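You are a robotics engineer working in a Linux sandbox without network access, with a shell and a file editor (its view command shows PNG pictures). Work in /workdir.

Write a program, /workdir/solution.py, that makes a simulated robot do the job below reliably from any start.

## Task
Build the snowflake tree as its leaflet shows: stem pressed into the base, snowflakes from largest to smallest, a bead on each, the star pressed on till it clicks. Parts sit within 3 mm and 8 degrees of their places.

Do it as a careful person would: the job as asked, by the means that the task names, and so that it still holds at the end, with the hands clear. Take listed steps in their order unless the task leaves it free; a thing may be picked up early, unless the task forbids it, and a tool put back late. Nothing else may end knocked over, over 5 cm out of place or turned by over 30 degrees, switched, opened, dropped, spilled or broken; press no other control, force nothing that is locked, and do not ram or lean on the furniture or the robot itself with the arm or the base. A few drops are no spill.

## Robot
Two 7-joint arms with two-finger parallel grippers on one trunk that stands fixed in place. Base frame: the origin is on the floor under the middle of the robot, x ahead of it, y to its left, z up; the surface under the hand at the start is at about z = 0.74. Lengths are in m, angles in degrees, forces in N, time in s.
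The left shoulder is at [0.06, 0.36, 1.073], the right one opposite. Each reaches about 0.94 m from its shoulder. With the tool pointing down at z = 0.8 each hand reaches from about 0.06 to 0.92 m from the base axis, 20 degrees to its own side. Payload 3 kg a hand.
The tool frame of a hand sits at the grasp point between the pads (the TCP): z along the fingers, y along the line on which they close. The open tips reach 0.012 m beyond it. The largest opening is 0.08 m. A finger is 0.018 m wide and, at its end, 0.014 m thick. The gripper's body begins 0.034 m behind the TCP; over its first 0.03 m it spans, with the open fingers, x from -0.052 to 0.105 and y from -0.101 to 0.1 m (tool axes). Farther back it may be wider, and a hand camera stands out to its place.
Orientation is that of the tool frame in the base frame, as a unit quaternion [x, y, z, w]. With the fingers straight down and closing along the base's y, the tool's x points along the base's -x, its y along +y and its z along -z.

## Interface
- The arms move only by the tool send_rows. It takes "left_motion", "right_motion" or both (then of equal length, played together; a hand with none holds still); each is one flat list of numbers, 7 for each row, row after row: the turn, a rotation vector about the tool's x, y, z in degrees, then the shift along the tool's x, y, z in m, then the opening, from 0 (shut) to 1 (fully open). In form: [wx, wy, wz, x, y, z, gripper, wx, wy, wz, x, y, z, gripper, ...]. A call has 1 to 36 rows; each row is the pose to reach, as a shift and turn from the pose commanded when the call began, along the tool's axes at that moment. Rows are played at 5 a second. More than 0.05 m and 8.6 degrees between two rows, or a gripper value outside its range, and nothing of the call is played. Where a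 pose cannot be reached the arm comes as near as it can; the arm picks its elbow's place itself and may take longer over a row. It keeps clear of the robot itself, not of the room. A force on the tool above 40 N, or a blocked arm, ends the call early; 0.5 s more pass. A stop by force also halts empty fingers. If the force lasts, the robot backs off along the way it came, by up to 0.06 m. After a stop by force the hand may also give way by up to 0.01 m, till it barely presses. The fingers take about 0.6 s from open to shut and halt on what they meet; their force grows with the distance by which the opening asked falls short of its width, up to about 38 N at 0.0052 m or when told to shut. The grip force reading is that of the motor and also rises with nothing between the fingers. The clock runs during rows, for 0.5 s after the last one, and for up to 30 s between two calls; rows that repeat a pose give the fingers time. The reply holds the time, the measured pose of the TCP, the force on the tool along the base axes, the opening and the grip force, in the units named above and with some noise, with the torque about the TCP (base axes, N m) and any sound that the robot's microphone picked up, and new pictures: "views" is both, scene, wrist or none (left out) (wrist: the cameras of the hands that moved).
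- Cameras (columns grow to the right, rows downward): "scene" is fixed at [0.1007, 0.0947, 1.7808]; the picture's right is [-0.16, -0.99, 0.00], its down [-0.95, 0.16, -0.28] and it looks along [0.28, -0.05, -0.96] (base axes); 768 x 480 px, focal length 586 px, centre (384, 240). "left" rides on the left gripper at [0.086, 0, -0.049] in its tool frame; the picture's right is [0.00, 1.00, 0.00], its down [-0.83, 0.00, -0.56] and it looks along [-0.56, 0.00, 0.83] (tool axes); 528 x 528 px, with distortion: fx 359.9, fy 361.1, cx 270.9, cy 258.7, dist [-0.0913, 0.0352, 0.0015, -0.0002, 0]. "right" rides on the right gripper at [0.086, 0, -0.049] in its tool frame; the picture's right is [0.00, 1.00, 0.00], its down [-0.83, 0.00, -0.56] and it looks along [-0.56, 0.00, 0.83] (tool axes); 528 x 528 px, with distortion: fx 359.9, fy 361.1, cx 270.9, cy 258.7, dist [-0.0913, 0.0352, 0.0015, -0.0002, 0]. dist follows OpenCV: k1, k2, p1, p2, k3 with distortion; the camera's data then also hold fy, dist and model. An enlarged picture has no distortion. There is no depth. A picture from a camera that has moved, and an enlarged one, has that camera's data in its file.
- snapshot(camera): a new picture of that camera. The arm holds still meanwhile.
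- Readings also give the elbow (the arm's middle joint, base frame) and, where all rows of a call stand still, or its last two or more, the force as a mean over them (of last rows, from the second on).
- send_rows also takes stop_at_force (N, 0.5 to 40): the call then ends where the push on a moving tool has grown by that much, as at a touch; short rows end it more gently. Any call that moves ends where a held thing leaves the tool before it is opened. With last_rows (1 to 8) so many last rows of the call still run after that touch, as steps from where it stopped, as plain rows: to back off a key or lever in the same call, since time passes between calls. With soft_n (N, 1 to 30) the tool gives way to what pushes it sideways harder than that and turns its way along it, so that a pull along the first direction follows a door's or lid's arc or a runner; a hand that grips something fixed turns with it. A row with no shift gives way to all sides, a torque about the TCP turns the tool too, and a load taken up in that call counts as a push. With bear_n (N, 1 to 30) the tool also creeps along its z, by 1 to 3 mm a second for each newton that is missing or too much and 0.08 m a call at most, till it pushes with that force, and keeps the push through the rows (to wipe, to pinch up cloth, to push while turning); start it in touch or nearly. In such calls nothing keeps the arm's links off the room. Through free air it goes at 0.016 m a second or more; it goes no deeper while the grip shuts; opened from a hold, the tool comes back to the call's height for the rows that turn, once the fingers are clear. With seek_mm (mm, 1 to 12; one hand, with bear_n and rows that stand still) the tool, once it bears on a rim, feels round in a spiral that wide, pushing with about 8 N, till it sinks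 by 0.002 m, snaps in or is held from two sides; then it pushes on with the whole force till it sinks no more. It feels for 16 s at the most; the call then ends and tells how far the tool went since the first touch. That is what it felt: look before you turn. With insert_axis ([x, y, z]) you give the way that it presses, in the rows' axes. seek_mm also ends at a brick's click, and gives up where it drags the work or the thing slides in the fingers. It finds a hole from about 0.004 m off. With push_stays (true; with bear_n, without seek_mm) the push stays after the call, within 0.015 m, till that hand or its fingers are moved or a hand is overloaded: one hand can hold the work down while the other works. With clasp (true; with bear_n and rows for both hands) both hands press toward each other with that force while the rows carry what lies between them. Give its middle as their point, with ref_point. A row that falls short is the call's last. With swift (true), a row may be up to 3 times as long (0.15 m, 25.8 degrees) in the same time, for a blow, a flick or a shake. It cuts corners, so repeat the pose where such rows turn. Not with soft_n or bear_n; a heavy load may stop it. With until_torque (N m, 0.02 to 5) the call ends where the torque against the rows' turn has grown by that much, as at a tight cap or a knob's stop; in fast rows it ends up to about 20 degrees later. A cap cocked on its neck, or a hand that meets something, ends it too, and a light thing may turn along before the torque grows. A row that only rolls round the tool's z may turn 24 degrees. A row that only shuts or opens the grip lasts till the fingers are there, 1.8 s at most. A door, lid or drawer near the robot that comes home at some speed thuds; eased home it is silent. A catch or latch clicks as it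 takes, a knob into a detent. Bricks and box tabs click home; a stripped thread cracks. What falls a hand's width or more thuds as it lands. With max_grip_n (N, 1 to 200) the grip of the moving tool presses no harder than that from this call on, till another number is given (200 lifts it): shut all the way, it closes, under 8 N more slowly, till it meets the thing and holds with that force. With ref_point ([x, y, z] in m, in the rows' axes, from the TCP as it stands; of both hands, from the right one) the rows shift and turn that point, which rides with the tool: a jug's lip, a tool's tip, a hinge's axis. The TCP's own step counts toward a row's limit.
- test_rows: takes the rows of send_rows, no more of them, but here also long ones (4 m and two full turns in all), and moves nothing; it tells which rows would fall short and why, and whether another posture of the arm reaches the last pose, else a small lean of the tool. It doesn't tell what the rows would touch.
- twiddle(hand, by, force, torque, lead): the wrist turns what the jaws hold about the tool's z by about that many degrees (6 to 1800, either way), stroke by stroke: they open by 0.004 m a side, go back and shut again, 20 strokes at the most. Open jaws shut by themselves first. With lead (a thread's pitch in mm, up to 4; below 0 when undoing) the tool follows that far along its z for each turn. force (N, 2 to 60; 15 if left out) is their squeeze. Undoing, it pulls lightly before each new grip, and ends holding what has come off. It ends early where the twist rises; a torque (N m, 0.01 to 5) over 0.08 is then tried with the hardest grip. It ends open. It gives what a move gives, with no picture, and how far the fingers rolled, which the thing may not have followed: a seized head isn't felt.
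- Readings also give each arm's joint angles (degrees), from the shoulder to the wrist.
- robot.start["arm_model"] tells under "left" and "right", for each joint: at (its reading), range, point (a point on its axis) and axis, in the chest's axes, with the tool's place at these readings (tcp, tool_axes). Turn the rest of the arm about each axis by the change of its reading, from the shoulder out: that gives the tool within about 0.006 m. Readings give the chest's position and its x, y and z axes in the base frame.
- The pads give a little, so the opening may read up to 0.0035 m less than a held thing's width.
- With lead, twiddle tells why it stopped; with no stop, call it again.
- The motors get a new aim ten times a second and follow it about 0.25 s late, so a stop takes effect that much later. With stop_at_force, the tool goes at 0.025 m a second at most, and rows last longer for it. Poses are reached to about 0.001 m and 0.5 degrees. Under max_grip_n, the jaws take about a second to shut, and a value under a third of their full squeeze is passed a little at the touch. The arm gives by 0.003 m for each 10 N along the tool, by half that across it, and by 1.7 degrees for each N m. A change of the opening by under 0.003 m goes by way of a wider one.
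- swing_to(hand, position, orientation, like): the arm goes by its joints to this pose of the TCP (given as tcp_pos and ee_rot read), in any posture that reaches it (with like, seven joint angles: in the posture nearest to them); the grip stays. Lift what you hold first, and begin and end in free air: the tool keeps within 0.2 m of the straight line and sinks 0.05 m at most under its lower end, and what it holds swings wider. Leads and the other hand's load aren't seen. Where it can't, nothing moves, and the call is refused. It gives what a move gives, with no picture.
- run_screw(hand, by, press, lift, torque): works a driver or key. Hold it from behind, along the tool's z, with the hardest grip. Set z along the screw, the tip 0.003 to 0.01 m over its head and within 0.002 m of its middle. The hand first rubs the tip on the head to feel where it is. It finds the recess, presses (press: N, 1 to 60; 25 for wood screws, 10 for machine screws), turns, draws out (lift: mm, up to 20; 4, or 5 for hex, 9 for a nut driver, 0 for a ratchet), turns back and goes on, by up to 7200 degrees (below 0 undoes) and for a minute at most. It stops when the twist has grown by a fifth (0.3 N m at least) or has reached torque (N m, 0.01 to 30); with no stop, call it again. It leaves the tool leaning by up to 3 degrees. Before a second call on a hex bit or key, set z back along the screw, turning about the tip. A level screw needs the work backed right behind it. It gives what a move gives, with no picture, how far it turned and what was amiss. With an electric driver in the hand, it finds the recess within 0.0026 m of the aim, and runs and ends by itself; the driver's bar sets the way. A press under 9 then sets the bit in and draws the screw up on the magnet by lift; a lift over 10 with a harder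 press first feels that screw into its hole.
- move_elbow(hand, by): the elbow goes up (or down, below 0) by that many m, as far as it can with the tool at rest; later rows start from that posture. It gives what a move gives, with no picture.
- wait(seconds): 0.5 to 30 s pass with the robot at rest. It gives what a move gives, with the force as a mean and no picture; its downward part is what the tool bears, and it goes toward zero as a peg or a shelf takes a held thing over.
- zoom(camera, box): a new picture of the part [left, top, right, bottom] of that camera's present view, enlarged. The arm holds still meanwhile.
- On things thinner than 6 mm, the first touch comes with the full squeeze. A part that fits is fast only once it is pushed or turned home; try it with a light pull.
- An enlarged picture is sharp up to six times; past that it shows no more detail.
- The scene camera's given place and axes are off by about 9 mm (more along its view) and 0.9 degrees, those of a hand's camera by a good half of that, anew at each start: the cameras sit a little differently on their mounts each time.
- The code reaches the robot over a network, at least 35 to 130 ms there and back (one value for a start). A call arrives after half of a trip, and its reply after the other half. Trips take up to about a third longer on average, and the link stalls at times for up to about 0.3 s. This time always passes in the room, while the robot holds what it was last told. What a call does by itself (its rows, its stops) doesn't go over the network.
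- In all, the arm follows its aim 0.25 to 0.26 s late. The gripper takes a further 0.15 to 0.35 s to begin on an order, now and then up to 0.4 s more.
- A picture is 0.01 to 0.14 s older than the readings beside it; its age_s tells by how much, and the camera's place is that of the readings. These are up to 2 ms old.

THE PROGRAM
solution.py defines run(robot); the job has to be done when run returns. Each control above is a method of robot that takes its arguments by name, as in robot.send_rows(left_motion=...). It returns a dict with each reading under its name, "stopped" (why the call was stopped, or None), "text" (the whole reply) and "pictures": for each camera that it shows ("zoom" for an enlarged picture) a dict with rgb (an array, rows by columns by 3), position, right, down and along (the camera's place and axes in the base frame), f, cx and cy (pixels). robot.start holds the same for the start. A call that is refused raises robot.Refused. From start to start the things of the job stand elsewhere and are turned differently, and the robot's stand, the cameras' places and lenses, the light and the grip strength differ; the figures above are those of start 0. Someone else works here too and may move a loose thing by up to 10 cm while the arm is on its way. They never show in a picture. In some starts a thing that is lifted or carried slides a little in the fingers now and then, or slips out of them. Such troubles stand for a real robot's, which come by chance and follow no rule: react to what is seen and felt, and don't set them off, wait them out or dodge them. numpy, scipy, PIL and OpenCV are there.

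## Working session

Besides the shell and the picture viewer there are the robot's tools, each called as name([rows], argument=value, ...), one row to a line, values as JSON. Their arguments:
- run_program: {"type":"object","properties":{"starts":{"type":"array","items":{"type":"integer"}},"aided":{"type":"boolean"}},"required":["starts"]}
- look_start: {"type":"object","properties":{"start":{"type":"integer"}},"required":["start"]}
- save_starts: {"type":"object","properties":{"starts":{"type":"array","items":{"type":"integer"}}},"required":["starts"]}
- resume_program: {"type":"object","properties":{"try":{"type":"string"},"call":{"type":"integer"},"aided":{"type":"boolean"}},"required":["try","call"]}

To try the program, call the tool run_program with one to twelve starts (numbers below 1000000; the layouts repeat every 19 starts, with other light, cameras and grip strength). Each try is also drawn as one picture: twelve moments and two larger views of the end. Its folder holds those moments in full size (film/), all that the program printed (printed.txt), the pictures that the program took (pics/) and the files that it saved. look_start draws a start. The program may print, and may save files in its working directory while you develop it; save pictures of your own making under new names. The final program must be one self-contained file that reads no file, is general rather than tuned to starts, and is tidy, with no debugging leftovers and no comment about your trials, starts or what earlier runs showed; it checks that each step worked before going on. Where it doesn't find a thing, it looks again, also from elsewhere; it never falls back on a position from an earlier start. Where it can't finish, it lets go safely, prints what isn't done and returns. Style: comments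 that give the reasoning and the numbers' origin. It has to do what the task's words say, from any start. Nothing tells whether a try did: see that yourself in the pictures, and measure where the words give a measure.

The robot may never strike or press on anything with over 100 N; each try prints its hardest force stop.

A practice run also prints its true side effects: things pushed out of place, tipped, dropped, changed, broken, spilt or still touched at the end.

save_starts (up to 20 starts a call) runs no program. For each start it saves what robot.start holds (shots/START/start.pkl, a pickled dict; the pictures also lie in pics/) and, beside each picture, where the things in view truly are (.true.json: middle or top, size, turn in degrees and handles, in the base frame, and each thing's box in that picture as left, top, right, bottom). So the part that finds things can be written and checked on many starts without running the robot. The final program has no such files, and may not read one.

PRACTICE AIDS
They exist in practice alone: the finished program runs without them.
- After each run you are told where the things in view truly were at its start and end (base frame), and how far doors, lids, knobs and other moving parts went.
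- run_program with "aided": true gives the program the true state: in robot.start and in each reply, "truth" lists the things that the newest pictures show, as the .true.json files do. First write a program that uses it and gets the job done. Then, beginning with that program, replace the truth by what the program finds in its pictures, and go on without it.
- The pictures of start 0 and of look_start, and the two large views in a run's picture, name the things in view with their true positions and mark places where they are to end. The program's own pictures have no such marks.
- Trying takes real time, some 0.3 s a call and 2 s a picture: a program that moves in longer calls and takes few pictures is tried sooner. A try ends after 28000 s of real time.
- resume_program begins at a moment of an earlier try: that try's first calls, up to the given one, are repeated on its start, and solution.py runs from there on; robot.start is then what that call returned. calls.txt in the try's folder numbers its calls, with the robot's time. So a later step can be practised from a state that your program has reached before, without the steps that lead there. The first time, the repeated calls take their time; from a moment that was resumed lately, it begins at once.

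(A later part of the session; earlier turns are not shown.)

```bash
cd /workdir; cat dev/p7_scout.py
```

```text
# ------------------------------------------------------------------ looking

# Each hand's views for calibration and survey: aim from the mat's middle (y toward the hand's side), distance,
# heading and lean. Steep and slanting views from opposite sides tell the mat's height from the camera's
# seat; no heading is along the grid, whose thin lines drop out along rows of pixels.
SURVEY = [((0.0, 0.14), 0.40, 200, 25), ((0.0, 0.16), 0.44, 240, -5), ((0.03, 0.16), 0.44, 155, -5),
          ((0.0, 0.08), 0.44, 110, -5), ((0.0, 0.20), 0.38, 65, 34), ((0.02, 0.10), 0.37, 20, 34)]


def framing(shape, place):
    """Points that an enlarged picture has to hold to show the part with a margin."""
    return apply(place, shape.corners * 1.15)


class Scout:
    """Both arms and what they know of the table. One arm works at a time, and the other is parked."""

    def __init__(self, robot):
        readings = dict(robot.start)
        self.arms = [Arm(robot, side, readings) for side in ("left", "right")]
        self.world = World()
        self.parked = set()
        self.unfound = []  # names and shapes of the parts whose place is not known

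    def other(self, arm):
        return self.arms[arm is self.arms[0]]

    def viewpoint(self, arm, aim, distance, heading, lean):
        """The hand pose that has `aim` in the middle of the picture, moved toward easy reach if need be."""
        hand = pose(hand_turn(heading, lean))
        camera = hand @ arm.mount
        hand = shifted(hand, aim - distance * camera[:3, 2] - camera[:3, 3])
        easy = unit((arm.shoulder + [0.45, 0, 0] - hand[:3, 3]) * [1, 1, 0])
        return min((shifted(hand, easy * moved) for moved in np.arange(0, 0.25, 0.02)),
                   key=lambda moved: max(arm.strain(moved), 5))

    def view_from(self, arm, aim, distance, heading, lean):
        """A list of the one view taken from there, or an empty one if the hand cannot get there."""
        hand = self.viewpoint(arm, aim, distance, heading, lean)
        if self.world.mat is not None:
            hand = shifted(hand, UP * max(0.0, arm.rise_needed(hand, widened(self.world.heights(), 0.02), arm.gap) + 0.03))
        if arm.strain(hand) > 5 or not self.reaches(arm, hand):
            return []
        self.go(arm, hand)
        return [arm.look()]

    def park(self, arm):
        """Out of the other hand's way, with the camera looking at the tree's top from the side."""
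        if arm not in self.parked:
            aim = np.array([0.6, 0, 0.95]) if self.world.tree is None else self.world.tree[:3, 3] + UP * 0.15
            sight = aim - (arm.shoulder + [0.33, 0.15 * arm.sign, 0.02])
            lean = angle_between(unit(sight), -UP) - 34  # the camera looks 34 degrees off the fingers
            arm.travel(self.viewpoint(arm, aim, np.linalg.norm(sight), bearing(-sight), -lean), self.world.heights())
            arm.unwind()
            self.parked.add(arm)

    def reaches(self, arm, *poses):
        self.park(self.other(arm))
        return arm.reaches(*poses)

    def go(self, arm, hand):
        self.park(self.other(arm))
        self.parked.discard(arm)
        arm.travel(hand, self.world.heights())

    def survey(self):
        """Find the mat, calibrate both cameras on it, map the ground and find the parts."""
        world, views = self.world, []
        height = TABLE_GUESS + MAT_THICKNESS
        for ahead, aside in ((0.58, 0.15), (0.45, 0.3), (0.72, 0.2), (0.6, 0.0)):
            for arm in self.arms:
                for view in self.view_from(arm, np.array([ahead, aside * arm.sign, height]), 0.52, 180, 15):
                    view.learn_cast()
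                    views.append(view)
            mat = find_mat(views, height) if views else None
            if mat is not None:
                break
        else:
            raise GiveUp("the mat was not found")
        results = []
        for arm in reversed(self.arms):
            own = []
            for turn in (0, 12):  # a second round, turned a little, if the grid does not fit
                for (ahead, aside), distance, heading, lean in SURVEY:
                    own += self.view_from(arm, apply(mat, [ahead, aside * arm.sign, 0]), distance,
                                          (heading + turn) * arm.sign, lean)
                *result, share = calibrate(own[::-1] if turn else own, arm.lens)
                if share > 0.7:
                    break
            else:
                raise GiveUp(f"the {arm.side} camera could not be calibrated")
            arm.lens.doubt = 0.0008
            results.append(result)
            views += own
        height, turn = np.mean(results, axis=0)
        sharper = find_mat(views, height)
        world.mat = pose(turn_about("z", wrapped(turn, 90)), [*(mat if sharper is None else sharper)[:2, 3], height])
        world.ground = map_ground(views, world.mat)
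        self.unfound = ([("base", BASE), ("stem", STEM), ("star", STAR)] + [("bead", BEAD)] * 7
                        + [(f"flake {level + 1}", flake) for level, flake in enumerate(FLAKES)])
        self.find_in(views, world.on_mat(CELL_PLACES, 0.15))
        self.sweep()
        if self.unfound:
            raise GiveUp("these were not found: " + ", ".join(name for name, _ in self.unfound))
        for part in world.loose:
            world.note_fixture(part)

    def find_in(self, views, area, support=0.0):
        """Look for the unfound parts in these views, within an area of the map."""
        world = self.world
        for name, shape in dict.fromkeys(self.unfound if views else ()):
            free = area & (world.ground < world.mat[2, 3] + 0.03)
            for part in world.loose:
                if part.shape.colour == shape.colour:
                    free &= ~within(part.place[:3, 3], 0.015)
            if world.tree is not None:
                free &= ~within(world.tree[:3, 3], 0.012)
            for place in find_all(shape, views, world, free, self.unfound.count((name, shape)), support):
                self.unfound.remove((name, shape))
                if shape is BASE:
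                    world.tree = pose(world.mat[:3, :3], [*place[:2, 3], world.mat[2, 3] - BASE.bottom])
                    world.built = alone(BASE)
                else:
                    world.loose.append(Part(name, shape, place))

    def look_round(self, spot, distance):
        """Views of a spot from up to four sides, by the nearer empty hand."""
        arm = min(self.arms, key=lambda arm: (arm.load is not None, apart(arm.shoulder, spot)))
        aim = np.array([spot[0], spot[1], self.world.mat[2, 3]])
        return [view for heading, lean in ((230, 10), (160, 10), (90, 15), (30, 34))
                for view in self.view_from(arm, aim, distance, heading * arm.sign, lean)]

    def search(self, views, area):
        """Look for the unfound parts on the ground, and then on top of other things."""
        for support in np.arange(0, self.world.heights()[area & (self.world.ground < self.world.mat[2, 3] + 0.03)].max()
                                 - self.world.mat[2, 3] + 0.005, 0.015):
            self.find_in(views, area, support)

    def sweep(self):
        """Look for the unfound parts over the whole mat and the table round it."""
        for ahead, aside in ((0, 0.2), (0, -0.2), (0.15, 0), (-0.12, 0), (0, 0.45), (0, -0.45)):
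            if self.unfound:
                spot = apply(self.world.mat, [ahead, aside, 0])
                self.search(self.look_round(spot, 0.40), within(spot, 0.32))

    def find_tree_again(self):
        """The base lies loose, so someone may have moved it, with all that is on it."""
        world = self.world
        top, seat = self.tree_top()[-1]
        area = within(world.tree[:3, 3], 0.13)
        known = world.fixtures.copy()
        world.fixtures[within(world.tree[:3, 3], 0.16)] = world.tree[2, 3] + STEM.top  # it may be anywhere in there
        try:
            views = self.look_round(world.tree[:3, 3], 0.38)
        finally:
            world.fixtures = known
        support = 0.0 if top is BASE else seat[2, 3] - BASE.bottom - 0.008
        fits = [fit(self.tree_top(), pose(world.tree[:3, :3], [*seed[:2, 3], world.tree[2, 3]]), views,
                    [0.01, 0.01, 3, 5, 5, 0.3]) for seed in sightings(top, views, world, area, 4, support)]
        place, quality = max(fits, key=lambda entry: entry[1], default=(None, 0.0))
        if quality < GOOD_FIT:
            raise Mishap("the tree is not found again")
        world.tree, world.sway = pose(world.tree[:3, :3], [*place[:2, 3], world.tree[2, 3]]), np.zeros(3)

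    def inspect(self, arm, part):
        """Refine the part's place from where the hand is; returns how far it was off (m, degrees)."""
        shape, before = part.shape, part.place
        views = [arm.look(framing(shape, before))]
        place, quality = before, 0.0
        if shape is BEAD or abs(place[2, 2]) < 0.9999:
            place, quality = fit(alone(shape), place, views, [8, 8, 8, 5, 5, 1.5],
                                 tilts(20, 45, 70, 90) if shape is BEAD else (), reach=0.008)
            place = self.world.rested(shape, place)
        if abs(place[2, 2]) > 0.9999:  # one view tells little about height and tilt, but these are then known
            place, quality = fit(alone(shape), place, views, [1, 1, 8, 5, 5, 0.5], reach=0.008)
        if quality < GOOD_FIT:
            raise Mishap("it is not where it was seen")
        part.place = self.world.rested(shape, shape.like(before, place))
        return difference(before, part.place)

    def is_still_there(self, arm, part):
        """A last look with the fingers round the part, where it is shaded and may be half hidden."""
        place, quality = fit(alone(part.shape), part.place, [arm.look(framing(part.shape, part.place))],
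                             [1, 1, 3, 2, 2, 0.3])
        return quality > 0.2 and difference(place, part.place)[0] < 0.0035

    def watch(self, arm, points):
        """The parked camera's view of what this arm is doing."""
        view = self.other(arm).look(points)
        arm.hide_in(view, HAND_BOXES)
        return view

    def inspect_load(self, arm, views):
        """Refine how the part lies in the fingers; returns how far it was off (m, degrees)."""
        load, shape = arm.load, arm.load.shape
        guess = arm.hand @ load.placing
        # It turns most easily about the line between the pads. The trial turns move its far end by 8 mm.
        pivot = pose(arm.hand[:3, :3], guess[:3, 3] if shape is BEAD else apply(arm.hand, UP * PAD_MIDDLE))
        lever = np.linalg.norm(apply(guess, shape.corners) - pivot[:3, 3], axis=1).max()
        step = min(11.0, np.degrees(0.008 / lever))
        turns = [np.multiply(axis, way * step) for axis in ((0, 1, 0), (0, 2, 0), (1, 0, 0), (0, 0, 1), (0, 3, 0))
                 for way in (1, -1)]
        place, quality = fit(STEM_OVER_BASE if shape is STEM else alone(shape), guess, views,
                             [4, 8, 4, 1.5 if shape is BEAD else 2.5, 1, 1.5], turns, pivot, 0.006 if shape is BEAD else 0.008)
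        if quality < GOOD_FIT:
            raise Mishap("it cannot be made out in the fingers")
        load.placing = np.linalg.inv(arm.hand) @ shape.like(guess, place)
        for view in views:
            mask = np.zeros_like(view.hidden)
            cover(mask, shape.pieces, place, view)
            view.hidden |= cv2.dilate(mask, disc(3))
        return difference(guess, arm.hand @ load.placing)

    def tree_top(self):
        """What shows of the tree from above: the stem above what is on it, and the base or the last flake."""
        built = self.world.built
        if len(built) == 1:
            return built
        stem = bare_stem(max([0.024] + [seat[2, 3] + shape.top for shape, seat in built[2:]]))
        return alone(stem) + [[entry for entry in built if entry[0].kind in ("base", "flake")][-1]]

    def inspect_tree(self, views):
        """Refine where the empty base stands, or later how the stem sways. False if the tree is not there."""
        world = self.world
        empty = len(world.built) == 1
        place, quality = fit(self.tree_top(), world.swayed_tree, views,
                             [0.01, 0.01, 0.01, 3, 3, 0.3] if empty else [0.5, 0.5, 0.1, 0.5, 0.5, 0.8])
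        if quality < 0.35:  # the load and the fingers hide much of it
            return False
        if empty:
            world.tree[:2, 3] = place[:2, 3]
        else:
            world.sway = (apply(place, UP * STEM.top) - world.tree[:3, 3]) * [1, 1, 0]
        return True
```

```bash
cd /workdir; cat dev/p8_job.py
```

```text
# ------------------------------------------------------------------ the job

TRIES = 8
GRIP_FORCE = {"flake": 25, "bead": 15, "stem": 200, "star": 200}  # 200 is no limit: these two are pressed


def seat_of(shape, level=0):
    """A part's place in the tree's frame. The collar is 24 mm high, a flake 4 mm and a bead 15 mm.

    The leaflet's view from above has the green flakes' tips and the star along the mat, and the white
    flakes' tips between the green ones.
    """
    height = {"stem": 0.0, "flake": 0.026 + 0.019 * level, "bead": 0.0355 + 0.019 * level, "star": 0.193}[shape.kind]
    return pose(turn_about("z", 90 if shape.colour in ("green", "gold") else 0), UP * height)


def entry_of(shape, level=0):
    """How far over its seat a part is when it just meets the base or the stem's tip."""
    return -STEM.bottom if shape is STEM else STEM.top - seat_of(shape, level)[2, 3] - shape.bottom


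STEPS = ([("stem", STEM, 0)] + [(f"{shape.kind} {level + 1}", shape, level) for level, flake in enumerate(FLAKES)
                                for shape in (flake, BEAD)] + [("star", STAR, 0)])
FINISHED_TREE = alone(BASE) + [(shape, seat_of(shape, level)) for _, shape, level in STEPS[:-1]]


class Builder(Scout):
    """Handles the parts, and sets right what goes wrong with them."""

    def __init__(self, robot):
        super().__init__(robot)
        self.troubles = Mishap, robot.Refused
        self.plan = None  # the one under way
        self.failed = []  # those that ended in a mishap
        self.handy = []  # beads that can wait where they lie

    @property
    def steps_left(self):
        return STEPS[max(len(self.world.built) - 1, 0):]

    # ---- taking and carrying

    def choose(self, parts, target):
        """A plan for the nearest of these parts that can be set down quietly, else for any; or None."""
        loud = None
        for part in sorted(parts, key=lambda part: apart(part.place[:3, 3], target.seat[:3, 3])):
            for plan in plans(self.arms, part, self.world.heights(part), target, self.failed)[:8]:
                if self.reaches(plan.arm, shifted(plan.hand, UP * 0.06), plan.hand,
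                                shifted(plan.end, UP * (target.most_fall + 0.03)), shifted(plan.end, UP * plan.fall)):
                    if plan.fall < QUIET_FALL + 0.005:
                        return plan
                    loud = loud or plan
                    break
        return loud

    def grip(self, plan):
        """Shut the fingers on the part. False if it has shifted so far that the grip has to be chosen anew."""
        self.plan = plan
        part, arm, hand, shape = plan.part, plan.arm, plan.hand, plan.part.shape
        placing = np.linalg.inv(hand) @ part.place
        above = UP * max(0.04, apply(part.place, shape.corners)[:, 2].max() + 0.027 - hand[2, 3])
        self.go(arm, shifted(hand, above))
        arm.set_fingers(plan.width + SLACK)
        shift, turn = self.inspect(arm, part)
        if shift > 0.003 or turn > 12:
            return False
        if shape is BEAD:
            hand = shifted(hand, part.place[:3, 3] - apply(hand, placing[:3, 3]))
        else:
            hand = part.place @ np.linalg.inv(placing)
        arm.settle(shifted(hand, above))
        if arm.feel_to(hand, 0.004) and arm.hand[2, 3] > hand[2, 3] + 0.003:
            raise Mishap("the fingers met something on the way down")
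        arm.settle(pose(hand[:3, :3], [*hand[:2, 3], np.clip(arm.hand[2, 3], hand[2, 3], hand[2, 3] + 0.001)]))
        if not self.is_still_there(arm, part):
            arm.line(shifted(arm.hand, above))
            return False
        tips = apply(hand, finger_skin(round(arm.gap * 1000)))[:, 2].min()
        if shape is not BEAD and tips < self.world.level_at(hand[:3, 3]) + 0.003:
            # A thin part that lies on the ground needs every millimetre of the pads: feel for the ground.
            arm.feel_to(shifted(hand, -UP * 0.005), 0.0007)
            arm.line(shifted(arm.hand, UP * 0.0005))
        arm.set_fingers(0.0, GRIP_FORCE[shape.kind])
        if not plan.width - 0.0045 < arm.gap < plan.width + 0.003:  # the pads give by up to 3.5 mm
            raise Mishap(f"the fingers closed to {arm.gap * 1000:.0f} mm, not on its {plan.width * 1000:.0f} mm")
        arm.load = Load(shape, np.linalg.inv(arm.hand) @ part.place, arm.gap, arm.hand)
        if shape.kind != "flake":  # closing draws the part's axis into the middle between the pads
            arm.load.placing[1, 3] -= arm.load.held_point[1]
        self.world.loose.remove(part)
        return True

    def pick(self, plan):
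        """Grip the part and lift it off its post. False if the grip has to be chosen anew."""
        if not self.grip(plan):
            return False
        arm = plan.arm
        if arm.line(shifted(arm.hand, UP * 0.025), 0.005, stop_at_force=12):
            arm.line(arm.load.taken_at, 0.005, stop_at_force=12)
            arm.set_fingers(plan.width + SLACK)
            raise Mishap("it does not come free")
        return True

    def show_star(self, arm):
        """The hand's own camera sees only the star's edge, so turn its face to the parked camera for a look."""
        straight = arm.hand
        face = bearing((straight @ arm.load.placing)[:3, 1])
        askew = wrapped(bearing(self.other(arm).hand[:3, 3] - straight[:3, 3]) - face, 180)
        turned = pose(turn_about("z", askew - np.clip(askew, -35, 35)) @ straight[:3, :3], straight[:3, 3])
        if arm.strain(turned) < np.inf:
            arm.line(turned)
        points = framing(STAR, arm.hand @ arm.load.placing)
        self.inspect_load(arm, [self.watch(arm, points), arm.look(points)])
        arm.line(straight)

    def bring(self, arm, target_of, entry, at_tree=True):
        """Hold the load true over its seat, 4 mm above where it starts to engage (`entry` over the seat).

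        Returns the hand pose that seats it and how far above that the hand has to stop.
        """
        load = arm.load

        def aim(**costs):
            _, hand, fall = target_of().best_hand(arm, load.shape, load.placing, load.gap + 0.001, arm.hand, **costs)
            if hand is None:
                raise Mishap("it lies in the fingers so that it cannot be seated")
            return hand, fall

        def look(below):
            points = framing(load.shape, arm.hand @ load.placing)
            if load.shape is STEM:  # its foot matters, and the base's hole
                points = points[STEM.corners[:, 2] < 0.03]
            points = np.vstack([points, points - UP * below])
            views = [arm.look(points)] + ([self.watch(arm, points)] if load.shape is STAR else [])
            self.inspect_load(arm, views)
            return views

        for _ in range(3):
            self.go(arm, shifted(aim()[0], UP * (entry + 0.018)))
            if load.shape is STAR and abs(load.placing[1, 1]) > 0.7:
                self.show_star(arm)
            views = look(0.03)
            if not at_tree or self.inspect_tree(views):
                break
            arm.line(shifted(arm.hand, UP * 0.03))
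            self.find_tree_again()
        else:
            raise Mishap("the tree cannot be made out under it")
        for _ in range(4):
            hand, fall = aim(cost_per_degree=1)  # now that it is there, the hand keeps its heading if it can
            shift, turn = difference(arm.hand @ load.placing, shifted(hand, UP * (entry + 0.004)) @ load.placing)
            if shift < 0.0012 and turn < (4 if load.shape is BEAD else 2):
                return hand, fall
            if turn > 5:  # a large turn swings the part down, so it is made higher up
                arm.line(shifted(hand, UP * (entry + 0.018)))
            arm.settle(shifted(hand, UP * (entry + 0.004)), 0.0006)
            look(0.01)
        raise Mishap("it does not stay put in the fingers")

    def let_go(self, arm, above):
        """Open, and draw the hand straight up to that height."""
        arm.set_fingers(min(arm.gap + SLACK, FULL_OPENING))
        arm.line(shifted(arm.hand, UP * max(above - arm.hand[2, 3], 0.0)), 0.015)

    # ---- putting parts on the tree

    def tree_target(self, shape, level=0):
        """The seat, moved under the stem's tip as that sways."""
        world = self.world
        # A threaded part may be let go once it is 15 mm down the stem.
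        most_fall = 0.002 if shape in (STEM, STAR) else entry_of(shape, level) - 0.015
        return Target(shifted(world.tree @ seat_of(shape, level), world.sway), world.heights(), most_fall)

    def thread(self, arm, level):
        """Thread the load on the stem, take it down as far as the hand can go and let go."""
        world, load, shape = self.world, arm.load, arm.load.shape
        entry = entry_of(shape, level)
        for _ in range(4):
            hand, fall = self.bring(arm, lambda: self.tree_target(shape, level), entry)
            # On the tip it would tilt in the fingers under less force than can be felt, so look as well.
            stopped = arm.line(shifted(hand, UP * (entry - 0.010)), 0.002, stop_at_force=TOUCH)
            shift, turn = self.inspect_load(arm, [arm.look(framing(shape, arm.hand @ load.placing))])
            if not stopped and shift < 0.003 and turn < (12 if shape is BEAD else 5):
                break
            arm.line(shifted(arm.hand, UP * 0.025), 0.005)
        else:
            raise Mishap("it does not go onto the stem")
        # The way down ends on the upright, which also sets a swaying stem straight.
        arm.feel_to(shifted(hand, UP * max(fall, 0.001) - world.sway), 0.004)
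        self.let_go(arm, world.tree[2, 3] + STEM.top + 0.045)

    def press_home(self, arm):
        """Press the stem into the base, or the star onto the stem, till it clicks."""
        world, shape = self.world, arm.load.shape
        entry = entry_of(shape)
        for _ in range(4):
            hand, _ = self.bring(arm, lambda: self.tree_target(shape), entry)
            arm.line(shifted(hand, UP * 0.002), 0.001, stop_at_force=TOUCH + 1)
            if arm.hand[2, 3] - hand[2, 3] > entry - 0.005:  # on the rim: feel round for the hole
                arm.send([arm.hand] * 5, bear_n=8, seek_mm=3, insert_axis=(-UP @ arm.hand[:3, :3]).tolist())
            if arm.hand[2, 3] - hand[2, 3] < entry - 0.005:
                # The click comes at 8 to 15 N. The arm gives 3 mm for each 10 N, hence the long stroke.
                for force in (16, 24, 32):
                    if not arm.clicked:
                        arm.line(shifted(arm.hand, UP * (hand[2, 3] - 0.012 - arm.hand[2, 3])), 0.0007,
                                 stop_at_force=force)
            if arm.clicked:
                break
            arm.line(shifted(hand, UP * (entry + 0.018)), 0.004)
        else:
            raise Mishap("it does not click home")
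        self.let_go_upright(arm)

    def let_go_upright(self, arm):
        """Bring the held stem or star over the base's hole, and let go."""
        world, load = self.world, arm.load
        off = (apply(arm.hand, load.held_point) - world.tree[:3, 3]) * [1, 1, 0]
        arm.line(shifted(arm.hand, -off), 0.001, stop_at_force=8)
        world.sway = np.zeros(3)
        self.let_go(arm, (world.tree @ seat_of(load.shape))[2, 3] + load.shape.top + 0.045)

    def check_seat(self, views):
        """Look for the next part on the tree. True if it is there: then it counts as built, or as loose if amiss."""
        world, (name, shape, level) = self.world, self.steps_left[0]
        seat = seat_of(shape, level)
        turns = [(0, 0, turn) for turn in (10, -10, 20, -20, 30) if shape.step]
        group = alone(bare_stem(0.024) if shape is STEM else shape)
        place, quality = fit(group, world.swayed_tree @ seat, views, [3, 3, 8, 1.5, 1.5, 4], turns, reach=0.006)
        found = np.linalg.inv(world.swayed_tree @ seat) @ place
        if quality < GOOD_FIT or apart(found[:3, 3], (0, 0)) > 0.005 or found[2, 3] < -0.006:
            return False
        turn = wrapped(bearing(found[:3, 0]), shape.step) if shape.step else 0.0
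        # The job allows 8 degrees; 2 of them are left for the fit's error.
        if self.plan.arm.clicked if shape in (STEM, STAR) else found[2, 3] < 0.006 and abs(turn) < 6:
            world.built.append((shape, seat @ pose(turn_about("z", turn))))
        else:
            print(f"{name}: it is on the tree, but not in its seat")
            world.loose.append(Part(self.plan.part.name, shape, place))
        return True

    def put_on(self):
        """One try at putting the next part on the tree."""
        world, (name, shape, level) = self.world, self.steps_left[0]
        if all(part.shape is not shape for part in world.loose):
            self.sweep()
        parts = [part for part in world.loose if part.shape is shape]
        if not parts:
            raise GiveUp(f"{name} is not found")
        plan = self.choose(parts, self.tree_target(shape, level))
        if plan is None:
            self.set_aside(parts)
        elif self.pick(plan):
            arm = plan.arm
            arm.clicked = False
            if shape in (STEM, STAR):
                self.press_home(arm)
            else:
                self.thread(arm, level)
            points = np.vstack([framing(shape, world.tree @ seat_of(shape, level)),
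                                apply(world.tree, ring(0.01, STEM.top))])
            views = [arm.look(points)] + ([self.watch(arm, points)] if shape is STAR else [])
            if not self.check_seat(views):
                raise Mishap("it is not seen in its seat")
            if shape is not STAR:
                self.inspect_tree(views)

    def straighten(self):
        """The stem's play in the base is 3 mm at the star. Measure it there; if need be, set the tree upright."""
        world, arm = self.world, self.plan.arm
        seat = world.tree @ seat_of(STAR)
        for _ in range(3):
            views = self.view_from(arm, seat[:3, 3], 0.22, bearing(-world.tree[:3, 0]), 15)
            place, quality = fit(alone(STAR), seat, views + [self.watch(arm, framing(STAR, seat))], [1, 1, 3, 3, 3, 1.5])
            if quality < GOOD_FIT:
                raise GiveUp("the star is not seen on the finished tree")
            if apart(place[:3, 3], seat[:3, 3]) < 0.0018:
                return
            world.loose = [Part("star", STAR, place)]
            plan = self.choose(world.loose, self.tree_target(STAR))
            if plan and self.grip(plan):
                arm = plan.arm
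                self.let_go_upright(arm)
        raise GiveUp("the tree does not stay upright")

    # ---- moving parts about, and setting mishaps right

    def free_seat(self, shape, side):
        """A place on the mat with room for the part and the fingers, before the tree and toward that side of it."""
        world = self.world
        flat = (abs(world.heights() - world.mat[2, 3]) < 0.001) & ~within(world.tree[:3, 3], 0.1)
        room = ndimage.distance_transform_edt(flat) * CELL
        handy = world.tree[:2, 3] + [-0.11, 0.1 * np.sign(side[1] - world.tree[1, 3])]
        costs = np.linalg.norm(CELL_PLACES - handy, axis=-1) + 20 * np.maximum(shape.radius + 0.025 - room, 0)
        return pose(place=[*CELL_PLACES.reshape(-1, 2)[np.argmin(costs)], world.mat[2, 3] - shape.bottom])

    def set_aside(self, parts):
        """Move one of these flakes or beads, which no hand can bring to the tree, to where that is easier."""
        world, shape = self.world, parts[0].shape
        target = Target(self.free_seat(shape, parts[0].place[:3, 3]), world.heights(), 0.008)
        plan = None if shape in (STEM, STAR) else self.choose(parts, target)
        if plan is None:
            raise GiveUp(f"no hand can bring {parts[0].name} to the tree")
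        if self.pick(plan):
            hand, fall = self.bring(plan.arm, lambda: target, 0.01, at_tree=False)
            plan.arm.feel_to(shifted(hand, UP * max(fall - TIP_ROOM, 0.0005)), 0.002)
            place = pose((plan.arm.hand @ plan.arm.load.placing)[:3, :3], target.seat[:3, 3])
            self.let_go(plan.arm, place[2, 3] + 0.05)
            world.loose.append(Part(plan.part.name, shape, world.rested(shape, shape.upright(place))))

    def make_room(self):
        """Move the beads that could not be reached once the whole tree stands beside them."""
        world = self.world
        for _ in range(TRIES):
            target = self.tree_target(BEAD, len(FLAKES) - 1)
            beads = [part for part in world.loose if part.shape is BEAD and part not in self.handy]
            boxed_in = [part for part in beads if not plans(self.arms, part, world.heights(part, FINISHED_TREE), target)]
            self.handy += [part for part in beads if part not in boxed_in]
            if not boxed_in:
                return
            try:
                self.attempt(self.set_aside, boxed_in)
            except GiveUp:  # no hand gets at them from here; their turn may come while the tree is low
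                self.handy += boxed_in

    def put_down(self, arm):
        """Lower the load as it was taken and let go: stem and star onto their holders, the others onto the mat."""
        load, hand = arm.load, arm.load.taken_at
        if load.shape not in (STEM, STAR):
            hand = shifted(hand, self.free_seat(load.shape, hand[:3, 3])[:3, 3] - apply(hand, load.placing[:3, 3]))
        self.go(arm, shifted(hand, UP * 0.04))
        arm.feel_to(hand, 0.002)

    def free_hand(self, arm):
        """Leave the hand empty and 5 cm over what it worked on."""
        for _ in range(2):
            if arm.load:
                with contextlib.suppress(*self.troubles):
                    self.put_down(arm)
                    break
        self.let_go(arm, arm.hand[2, 3] + 0.05)

    def attempt(self, action, *arguments):
        """Do it; after a mishap, free the hand and find the part again."""
        self.plan = None
        try:
            action(*arguments)
        except self.troubles as trouble:
            print(f"{self.plan.part.name if self.plan else 'planning'}: {trouble}")
            if self.plan:
                self.failed.append(self.plan)
                self.free_hand(self.plan.arm)
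                with contextlib.suppress(*self.troubles):
                    self.find_again(self.plan.part, self.plan.arm)

    def find_again(self, part, arm):
        """Look round where the part lay or left the hand, which may be on the tree, and then everywhere."""
        world = self.world
        spot = part.place[:3, 3] if part in world.loose else arm.hand[:3, 3]
        world.loose = [other for other in world.loose if other is not part]
        self.unfound.append((part.name, part.shape))
        views = self.look_round(spot, 0.30)
        if part.shape is self.steps_left[0][1] and apart(spot, world.tree[:3, 3]) < 0.1 and self.check_seat(views):
            self.unfound.pop()
        else:
            self.search(views, within(spot, 0.2))
            self.sweep()

    def build(self):
        self.survey()
        for step in STEPS:
            for _ in range(TRIES):
                if step in self.steps_left:
                    self.make_room()
                    self.attempt(self.put_on)
            if step in self.steps_left:
                raise GiveUp(f"{step[0]} would not go on")
        self.straighten()

    def stand_back(self):
        """Leave both hands empty and clear of the work."""
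        for arm in sorted(self.arms, key=lambda arm: arm in self.parked):
            with contextlib.suppress(*self.troubles):
                if arm.load:
                    self.free_hand(arm)
                self.park(arm)


def run(robot):
    builder = Builder(robot)
    try:
        builder.build()
        print("The tree is built.")
    except (GiveUp, Mishap, robot.Refused) as reason:
        left = ", ".join(name for name, _, _ in builder.steps_left) or "the last check"
        print(f"Stopped, because {reason}. Not done: {left}.")
    finally:
        builder.stand_back()
```

```bash
cd /workdir; cat dev/debug.py dev/off.py
```

```text
# ======================= DEBUG HARNESS (not in the final file)
import time as _time, traceback as _tb, pickle as _pk
np.set_printoptions(precision=4, suppress=True, linewidth=170)
_log = open('log.txt', 'w'); _S = {'n': 0, 'calls': 0, 'truth': [], 't': 0, 'pics': 0, 'quiet': False}
def _say(*a): print('[%d %.0fs]' % (_S['calls'], _S['t']), *a, file=_log, flush=True)
_vinit = View.__init__
def _keep(self, picture, lens):
    _vinit(self, picture, lens); rgb = np.ascontiguousarray(picture['rgb'])
    if 'dist' in picture: rgb = cv2.undistort(rgb, np.array([[self.focal[0],0,self.centre[0]],[0,self.focal[1],self.centre[1]],[0,0,1]]), np.asarray(picture['dist'],float))
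    self.rgb = rgb; self.call = _S['calls']
View.__init__ = _keep
def _draw(view, items, text):
    im = view.rgb[..., ::-1].copy(); im[view.hidden > 0] = im[view.hidden > 0]*.7+np.array([70,0,0])
    for shape, place in items:
        for P, _, _ in contours(shape, place, view):
            for p in view.project(apply(place, P)) if len(P) else []:
                if abs(p).max() < 3000: cv2.circle(im, (int(p[0]*16), int(p[1]*16)), 14, (255,255,0), -1, cv2.LINE_AA, 4)
    cv2.putText(im, text, (3, 520), 0, .6, (0,255,255), 2); return im
def _truth(shape, place):
    c = place[:3,3] + place[:3,2]*{'stem': .0775, 'star': -.005}.get(shape.kind, 0)
    T = [t for t in _S['truth'] if shape.kind in t['name'] and (shape.kind != 'flake' or abs(max(t['size'])-2*shape.radius) < .004)]
    if not T: return ''
    t = min(T, key=lambda t: np.linalg.norm(t['centre']-c))
    return 'ERR %s yaw %.1f truetilt %s' % (((c-t['centre'])*1e3).round(1), wrapped(bearing(place[:3,0])-t['yaw'], shape.step or 1e-9), t['tilt'])
_fit = fit
def fit(group, guess, views, doubt, turns=(), pivot=None, reach=0.005):
    place, q = _fit(group, guess, views, doubt, turns, pivot, reach)
    if not _S['quiet']:
        import sys; f = sys._getframe(1); who = f.f_code.co_name
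        _S['n'] += 1
        _say('  fit%03d' % _S['n'], who, group[0][0].kind, 'q %.2f' % q, 'd', ((place[:3,3]-guess[:3,3])*1e3).round(1), '%.1f deg' % difference(place, guess)[1], 'tilt %.1f' % angle_between(place[:3,2], UP), _truth(group[0][0], place))
        if _S['truth'] or q < .6:
            _pk.dump(dict(who=who, kind=group[0][0].kind, radius=group[0][0].radius, guess=guess, place=place, doubt=doubt, pivot=pivot, reach=reach, truth=_S['truth'],
                views=[dict(jpg=cv2.imencode('.png', v.rgb)[1], frame=v.frame, focal=v.focal, centre=v.centre, cast=v.lens.cast, hidden=np.packbits(v.hidden)) for v in views]), open('d%03d.pkl' % _S['n'], 'wb'))
        for i, v in enumerate(views[:2]):
            cv2.imwrite('f%03d%s.jpg' % (_S['n'], 'b'*i), _draw(v, [(s, place@seat) for s, seat in group], '%s c%d q%.2f' % (who, v.call, q)), [1, 85])
    return place, q
_find_all = find_all
def find_all(shape, views, world, area, wanted, support=0.0):
    _S['quiet'] = True; r = _find_all(shape, views, world, area, wanted, support); _S['quiet'] = False
    for p in r: _say('  found', shape.kind, p[:3,3], 'tilt %.0f' % angle_between(p[:3,2], UP), _truth(shape, p))
    if len(r) < wanted: _say('  MISSING', shape.kind, wanted-len(r), support)
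    return r
_calibrate = calibrate
def calibrate(views, lens):
    r = _calibrate(views, lens); _say('calib', len(views), np.array(r), views[0].lens.seat[:3,3]*1e3, views[0].lens.cast); return r
def _wrap(name, show=lambda a, r: ''):
    f = getattr(Builder, name)
    def g(self, *a, **k):
        if name not in ('choose', 'bring', 'check_seat'): _say(name, [n for n,_,_ in self.steps_left[:1]])
        t = _time.process_time()
        try: r = f(self, *a, **k)
        except Mishap as e: _say('MISHAP in', name, e); raise
        s = show(a, r)
        if s: _say(' ', name, s, 'cpu %.1f' % (_time.process_time()-t))
        return r
    setattr(Builder, name, g)
def _hs(h): return '%s head %.0f tilt %.0f' % (h[:3,3].round(3), heading_of(h), angle_between(h[:3,2], -UP))
_wrap('choose', lambda a, r: 'NONE' if r is None else '%s %s %s cost %.1f fall %.3f' % (r.part.name, r.arm.side, _hs(r.hand), r.cost, r.fall))
_wrap('bring', lambda a, r: '%s fall %.3f' % (_hs(r[0]), r[1]))
for _n in ('pick', 'thread', 'press_home', 'set_aside', 'look_round', 'put_down', 'straighten', 'find_tree_again'): _wrap(_n)
_wrap('check_seat', lambda a, r: str(r))
_it = Builder.inspect_tree
def _itree(self, views):
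    r = _it(self, views); _say('  tree', r, self.world.tree[:2,3], 'sway', (self.world.sway[:2]*1e3).round(1)); return r
Builder.inspect_tree = _itree
_travel = Arm.travel
def _tr(self, end, heights):
    try: _travel(self, end, heights)
    finally: _say('  travel', self.side, _hs(end), 'J', np.round(self.readings[self.side+'_joint angles']).astype(int), 'model roll %.0f bend %.0f' % self.posture(self.hand)[2:])
Arm.travel = _tr
_survey = Builder.survey
def _sv(self):
    _survey(self); H = self.world.heights()
    cv2.imwrite('heights.png', cv2.applyColorMap((np.sqrt(np.clip((H-.735)/.3,0,1))*255).astype(np.uint8), cv2.COLORMAP_TURBO)[::-1,::-1][:550])
Builder.survey = _sv
class _Spy:
    def __init__(s, robot): s.robot, s.start, s.Refused = robot, robot.start, robot.Refused; _S['truth'] = robot.start.get('truth', [])
    def __getattr__(s, name):
        def call(**k):
            r = getattr(s.robot, name)(**k); _S['calls'] += 1; _S['t'] = r.get('time', _S['t'])
            if r.get('pictures') and 'truth' in r: _S['truth'] = r['truth'] + [t for t in _S['truth'] if 'bead' in t['name'] and all(apart(t['centre'], u['centre']) > .002 for u in r['truth']) or t['name'] not in [u['name'] for u in r['truth']]]
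            extra = [l for l in r['text'].split('\n') if l.strip() and not l.startswith(('left_', 'right_', 'chest', 'time', 'truth', 'every row', 'left joints allow', 'right joints allow'))]
            if name in ('move_elbow', 'swing_to'): _say('   ', name)
            if name == 'send_rows' and (r['stopped'] or extra) or name == 'test_rows' and extra:
                side = 'left' if 'left_motion' in k else 'right'
                _say('   ', name, side, {a: b for a, b in k.items() if 'motion' not in a}, r.get(side+'_tcp_pos'), r.get(side+'_wrist_force'), r.get(side+'_finger_gap'), r['stopped'], ' | '.join(extra)[:170])
            return r
        return call
_run = run
def run(robot):
    try: _run(_Spy(robot))
    except Exception: _say(_tb.format_exc()); print(_tb.format_exc()[-400:])
    _say('end cpu %.0f' % _time.process_time())
import json, glob, time, sys, os
for f in ('head','p1_pictures','p2_calib','p3_shapes','p4_world'):
    if os.path.exists(f'/workdir/dev/{f}.py'): exec(open(f'/workdir/dev/{f}.py').read())
np.set_printoptions(precision=4, suppress=True, linewidth=170)
def pic(path):
    p = json.load(open(path[:-4]+'.json')); p['rgb'] = cv2.imread(path)[..., ::-1]; return p
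def truth(s):
    T={}
    for f in glob.glob(f'/workdir/shots/{s%19}/pics/*.true.json'):
        for t in json.load(open(f))['things']: T[(t['name'],tuple(t['centre']))]=t
    return list(T.values())
def picture_of(view, items, size=400, crop=True):
    im = view.rgb[..., ::-1].copy(); pts=[]
    for shape, place in items:
        for P,_,_ in contours(shape,place,view):
            if len(P): pts.append(view.project(apply(place,P[::1+len(P)//70])))
    pts=np.vstack(pts); lo,hi=np.clip(pts.min(0),0,528),np.clip(pts.max(0),0,528)
    c=(lo+hi)/2; h=max((hi-lo).max()*.62,20) if crop else 264
    if not crop: c=view.size/2
    k=size/(2*h); M=np.array([[k,0,size/2-k*c[0]],[0,k,size/2-k*c[1]]])
    im[view.hidden>0]=im[view.hidden>0]*.6+np.array([100,0,0])
    im=cv2.warpAffine(im,M,(size,size),flags=cv2.INTER_CUBIC)
    for p in pts@M[:,:2].T+M[:,2]:
        if abs(p).max()<5000: cv2.circle(im,(int(p[0]*16),int(p[1]*16)),12,(255,255,0),-1,cv2.LINE_AA,4)
    return im
def montage(ims, cols, out='/tmp/a.png'):
    ims=list(ims)
    while len(ims)%cols: ims.append(ims[0]*0)
    cv2.imwrite(out,np.vstack([np.hstack(ims[i:i+cols]) for i in range(0,len(ims),cols)]))
_init=View.__init__
def _keep(self,picture,lens):
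    _init(self,picture,lens); rgb=np.ascontiguousarray(picture['rgb'])
    if 'dist' in picture: rgb=cv2.undistort(rgb,np.array([[self.focal[0],0,self.centre[0]],[0,self.focal[1],self.centre[1]],[0,0,1]]),np.asarray(picture['dist'],float))
    self.rgb=rgb
View.__init__=_keep
def survey(run):
    V={}
    for side in ('left','right'):
        fs = sorted(glob.glob(f'runs/{run}/pics/*_{side}.png'))[1:7]
        lens = Lens(); vs = [View(pic(f), lens) for f in fs]; vs[0].learn_cast(); calibrate(vs[1:],lens); V[side]=vs
    return V
```

```bash
cd /workdir; for s in 1 15 12; do echo == $s; ls runs/017_start$s | head -20 | tr '\n' ' '; echo; tail -15 runs/017_start$s/log.txt | cut -c1-200; cat runs/017_start$s/printed.txt | tail -5; done; dmesg 2>/dev/null | tail -5
```

```text
== 1
calls.txt film film.png log.txt pics printed.txt solution.py 
[27 46s]   travel right [ 0.629 -0.286  1.044] head -65 tilt 34 J [  4   4  12 121 -43  57 -74] model roll -31 bend 56
[30 50s]   travel right [ 0.627 -0.21   1.034] head -20 tilt 34 J [   4    0   12  132  -46   27 -106] model roll -65 bend 27
[31 50s] calib 6 [ 0.7512 -0.0554  0.9492] [-3.4282 -1.0526 -1.2491] [ 0.0025 -0.0025]
[33 58s]   travel right [ 0.426 -0.421  1.112] head -112 tilt 41 J [ -11  -34  -15  149   36   69 -106] model roll -66 bend 75
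[35 60s]     move_elbow
[37 67s]   travel left [0.642 0.013 1.068] head -160 tilt 25 J [ 3 43 37 63 -4 95 55] model roll -89 bend 97
[40 68s]     move_elbow
[41 72s]   travel left [ 0.551 -0.108  1.054] head -120 tilt 5 J [ 29  26  19  87 -14  71 112] model roll -151 bend 70
[44 77s]   travel left [0.507 0.115 1.054] head 155 tilt 5 J [ 12  -8  16 132   3  51   2] model roll -49 bend 51
[47 80s]   travel left [0.584 0.132 1.054] head 110 tilt 5 J [ 11   4  12 118   4  55 -49] model roll 5 bend 55
[50 85s]   travel left [0.63  0.035 1.045] head 65 tilt 34 J [ 27  26  15  89 -40  80 -62] model roll 21 bend 77
[53 88s]   travel left [ 0.627 -0.04   1.035] head 20 tilt 34 J [ 23  21  20 102 -50  51 -89] model roll 50 bend 47
[54 88s] calib 6 [ 0.7514 -0.1793  0.9426] [ -0.0134   3.7926 -14.19  ] [-0.0075  0.0125]
[54 88s]   found base [ 0.6891 -0.1307  0.7733] tilt 0 
[54 88s]   found stem [ 0.6491 -0.2805  0.7673] tilt 0 ERR [-0.9 -0.5 -0.2] yaw -0.0 truetilt 0
== 15
calls.txt film film.png log.txt pics printed.txt solution.py 
[56 88s] calib 6 [0.7518 0.0553 0.9757] [-4.2812 -0.584   1.7422] [0.0075 0.0075]
[56 88s]   found base [0.4904 0.02   0.7736] tilt 0 
[56 88s]   found stem [ 0.4509 -0.1297  0.7676] tilt 0 ERR [0.9 0.3 0.1] yaw -0.0 truetilt 0
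[56 88s]   found star [ 0.3353 -0.1749  0.7876] tilt 0 ERR [ 0.3  0.1 -0.4] yaw 0.2 truetilt 0
[56 88s]   found bead [ 0.3046 -0.2509  0.7591] tilt 0 ERR [0.6 0.1 0.1] yaw -0.0 truetilt 0
[56 88s]   found bead [ 0.3886 -0.065   0.7591] tilt 0 ERR [ 0.6 -0.   0.1] yaw 0.0 truetilt 0
[56 88s]   found bead [0.2677 0.2548 0.7471] tilt 0 ERR [ 0.7 -0.2  0.1] yaw 0.0 truetilt 0
[56 88s]   found bead [ 0.3047 -0.103   0.7591] tilt 0 ERR [ 0.7 -0.   0.1] yaw 0.0 truetilt 0
[56 88s]   found bead [0.5774 0.0932 0.7591] tilt 0 ERR [0.4 0.2 0.1] yaw -0.0 truetilt 0
[56 88s]   found bead [0.4485 0.094  0.7591] tilt 0 ERR [0.5 0.  0.1] yaw 0.0 truetilt 0
[56 88s]   found bead [0.3944 0.3909 0.7471] tilt 0 ERR [ 0.4 -0.1  0.1] yaw 0.0 truetilt 0
[56 88s]   found flake [0.5357 0.3002 0.7656] tilt 0 ERR [ 0.7  0.2 -0.4] yaw 0.1 truetilt 0
[56 88s]   found flake [ 0.5407 -0.2547  0.7656] tilt 0 ERR [ 0.7  0.3 -0.4] yaw 0.0 truetilt 0
[56 88s]   found flake [0.3905 0.29   0.7656] tilt 0 ERR [ 0.5  0.  -0.4] yaw -0.0 truetilt 0
[56 88s]   found flake [ 0.4006 -0.2499  0.7656] tilt 0 ERR [ 0.6  0.1 -0.4] yaw 0.1 truetilt 0
== 12
calls.txt film film.png log.txt pics printed.txt solution.py 
[144 394s]   MISSING flake 1 0.015
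[144 394s]   MISSING flake 1 0.03
[144 394s]   MISSING flake 1 0.045
[144 394s]   MISSING flake 1 0.06
[144 394s]   MISSING flake 1 0.075
[144 394s]   MISSING flake 1 0.09
[144 394s]   MISSING flake 1 0.105
[144 394s]   MISSING flake 1 0.12
[144 394s]   MISSING flake 1 0.135
[144 394s]   MISSING flake 1 0.15
[144 394s]   MISSING flake 1 0.16499999999999998
[144 394s]   MISSING flake 1 0.18
[145 425s]     move_elbow
[147 432s]   travel right [ 0.421 -0.419  1.109] head -109 tilt 41 J [  -2  -35  -23  150   30   68 -105] model roll -69 bend 76
[147 432s] end cpu 453
Stopped, because these were not found: flake 2. Not done: stem, flake 1, bead 1, flake 2, bead 2, flake 3, bead 3, flake 4, bead 4, flake 5, bead 5, flake 6, bead 6, flake 7, bead 7, star.
```

```bash
cd /workdir; grep -n -v travel runs/017_start12/log.txt | head -40 | cut -c1-160; cat dev/t10.py; cat dev/t11.py; cat runs/017_start12/calls.txt | head -5
```

```text
4:[9 18s]     move_elbow
7:[17 28s]     move_elbow
13:[31 48s] calib 6 [ 0.7508 -0.098   0.9578] [-2.9205 -0.5     8.1682] [-0.0025  0.0075]
15:[35 57s]     move_elbow
18:[43 70s]     move_elbow
23:[54 85s] calib 6 [ 0.7514 -0.2903  0.9393] [ 4.7504 -4.3305 -2.0495] [0.0025 0.0125]
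24:[54 85s]   found base [0.5901 0.0701 0.7731] tilt 0 
25:[54 85s]   found stem [ 0.55   -0.0799  0.7671] tilt 0 ERR [-0.   0.1 -0.4] yaw -0.0 truetilt 0
26:[54 85s]   found star [ 0.4352 -0.1245  0.7871] tilt 0 ERR [ 0.2  0.5 -0.9] yaw 0.3 truetilt 0
27:[54 85s]   found bead [0.4051 0.1984 0.7586] tilt 0 ERR [ 0.1  1.4 -0.4] yaw -0.0 truetilt 0
28:[54 85s]   found bead [0.6316 0.4487 0.7466] tilt 0 ERR [ 1.6 -0.3 -0.4] yaw 0.0 truetilt 0
29:[54 85s]   found bead [0.372  0.1403 0.7466] tilt 0 ERR [ 0.   1.3 -0.4] yaw -0.0 truetilt 0
30:[54 85s]   found bead [ 0.4971 -0.0805  0.7586] tilt 0 ERR [ 0.1  0.5 -0.4] yaw -0.0 truetilt 0
31:[54 85s]   found bead [ 0.3571 -0.0501  0.7466] tilt 0 ERR [ 0.1  0.9 -0.4] yaw 0.0 truetilt 0
32:[54 85s]   found bead [0.5539 0.5486 0.7474] tilt 71 ERR [-76.1  99.6   0.4] yaw -0.0 truetilt 0
33:[54 85s]   found bead [0.4714 0.5475 0.7489] tilt 71 ERR [-158.6   98.5    1.9] yaw 0.0 truetilt 0
34:[54 85s]   found flake [0.6359 0.3501 0.7651] tilt 0 ERR [ 0.9  0.1 -0.9] yaw -0.3 truetilt 0
35:[54 85s]   MISSING flake 1 0.0
36:[54 85s]   found flake [0.4907 0.3407 0.7651] tilt 0 ERR [ 0.7  0.7 -0.9] yaw -0.3 truetilt 0
37:[54 85s]   found flake [ 0.5002 -0.1996  0.7651] tilt 0 ERR [ 0.2  0.4 -0.9] yaw 0.0 truetilt 0
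38:[54 85s]   MISSING flake 1 0.0
39:[54 85s]   MISSING flake 1 0.0
40:[54 85s]   found flake [0.5403 0.2204 0.7651] tilt 0 ERR [ 0.3  0.4 -0.9] yaw -0.2 truetilt 0
41:[54 85s] look_round ['stem']
42:[55 85s]     test_rows left {} None None None None left hand would fall short: row 4 (row 4: joint 2, 7 at its end (1 is at the shoulder); short by 0.002 m a
46:[65 131s]   MISSING flake 1 0.0
47:[65 131s]   MISSING flake 1 0.0
48:[65 131s]   MISSING flake 1 0.0
49:[65 131s]   MISSING flake 1 0.015
50:[65 131s]   MISSING flake 1 0.015
51:[65 131s]   MISSING flake 1 0.015
52:[65 131s]   MISSING flake 1 0.03
53:[65 131s]   MISSING flake 1 0.03
54:[65 131s]   MISSING flake 1 0.03
55:[65 131s] look_round ['stem']
57:[69 164s]     move_elbow
59:[74 172s]     move_elbow
61:[78 178s]     move_elbow
64:[83 186s]   MISSING flake 1 0.0
65:[83 186s]   MISSING flake 1 0.0
exec(open('/workdir/dev/off.py').read())
for run,s in (('010_start7',7),('010_start9',9)):
    V=survey(run); vs=V['left']+V['right']; W=World(); t0=time.time()
    print(find_mat([vs[0],vs[6]],.752)[:3,3]); W.mat=find_mat(vs,.752); print(W.mat[:3,3],bearing(W.mat[:3,0]))
    W.ground=map_ground(vs,W.mat); print('ground',time.time()-t0); T=truth(s)
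    area=W.on_mat(CELL_PLACES,.1)&(W.ground<.78)
    for sh,n in [(BASE,1),(STEM,1),(STAR,1),(BEAD,7)]+[(f,1) for f in FLAKES]:
        t0=time.time(); ps=find_all(sh,vs,W,area,n)
        for p in ps:
            t=min(T,key=lambda t:apart(t['centre'],p[:3,3])); W.loose.append(Part('',sh,p))
            if s==7 or sh in(BEAD,): print(sh.kind,t['name'][:14],((p[:3,3]-t['centre'])*1e3).round(1),'tilt %.0f/%d yaw %.1f'%(angle_between(p[:3,2],UP),t['tilt'],wrapped(bearing(p[:3,0])-t['yaw'],sh.step or 1e-9)),'t %.1f'%(time.time()-t0))
        if len(ps)<n: print('MISSING',sh.kind)
    H=W.heights(); cv2.imwrite(f'/tmp/h{s}.png',cv2.applyColorMap((np.sqrt(np.clip((H-.735)/.3,0,1))*255).astype(np.uint8),cv2.COLORMAP_TURBO)[::-1,::-1][:450])
montage([cv2.imread('/tmp/h7.png'),cv2.imread('/tmp/h9.png')],2)
# planner on all layouts, from the true places
exec(open('/workdir/dev/off.py').read())
for f in ('p5_arm','p6_plan','p7_scout','p8_job'): exec(open(f'/workdir/dev/{f}.py').read())
import pickle
class Rob: Refused=KeyError
def hs(h): return '%s h%.0f t%.0f' % (h[:3,3].round(3), heading_of(h), angle_between(h[:3,2], -UP))
def make(s):
    rob=Rob(); rob.start=pickle.load(open(f'shots/{s}/start.pkl','rb')); B=Builder(rob); W=B.world; T=truth(s)
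    nom={'huge green':(.535,.3,-90),'large white':(.54,-.255,-67),'large green':(.39,.29,-44),'medium white':(.4,-.25,-21),'medium green':(.55,.165,2),'small white':(.555,-.125,25),'small green':(.44,.17,48)}
    t=[t for t in T if t['name'][:-10] in nom][0]; o=np.array([*(np.array(t['centre'][:2])-nom[t['name'][:-10]][:2]),0])
    W.mat=pose(place=o+[.45,.02,.752]); W.ground=np.where(W.on_mat(CELL_PLACES),.752,.74).astype(np.float32)
    b=CELL_PLACES[...,0]-o[0]-.665; m=(b>0)&(abs(CELL_PLACES[...,1]-o[1]+.03)<.23); W.ground[m]=(.746+np.minimum(b*1.73,.265))[m]
    W.tree=pose(place=o+[.49,.02,.774]); W.built=alone(BASE)
    W.loose=[Part(f'flake {i+1}',FLAKES[i],pose(turn_about('z',v[2]),o+[v[0],v[1],.766])) for i,v in enumerate(nom.values())]
    W.loose+=[Part('stem',STEM,pose(place=o+[.45,-.13,.768])),Part('star',STAR,pose(turn_about('z',90),o+[.335,-.175,.788]))]
    for p in W.loose: W.note_fixture(p)
    return B,W,T,o
if __name__=='__main__' and 't11' in sys.argv[0]:
  for s in map(int,sys.argv[1:]):
    B,W,T,o=make(s); out=[]
    for name,shape,level in STEPS:
        if shape is not BEAD:
            p=[p for p in W.loose if p.shape is shape][0]; r=plans(B.arms,p,W.heights(p),B.tree_target(shape,level)); W.loose.remove(p)
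            out.append('%s%.0f/%.0f'%(r[0].arm.side[0],r[0].cost,r[0].fall*1e3) if r else 'NONE')
        W.built.append((shape,seat_of(shape,level)))
    print(s,o[:2].round(2),*out)
1 4.8 s send_rows
2 5.8 s send_rows
3 5.8 s test_rows
4 9.5 s send_rows
5 9.6 s snapshot
```

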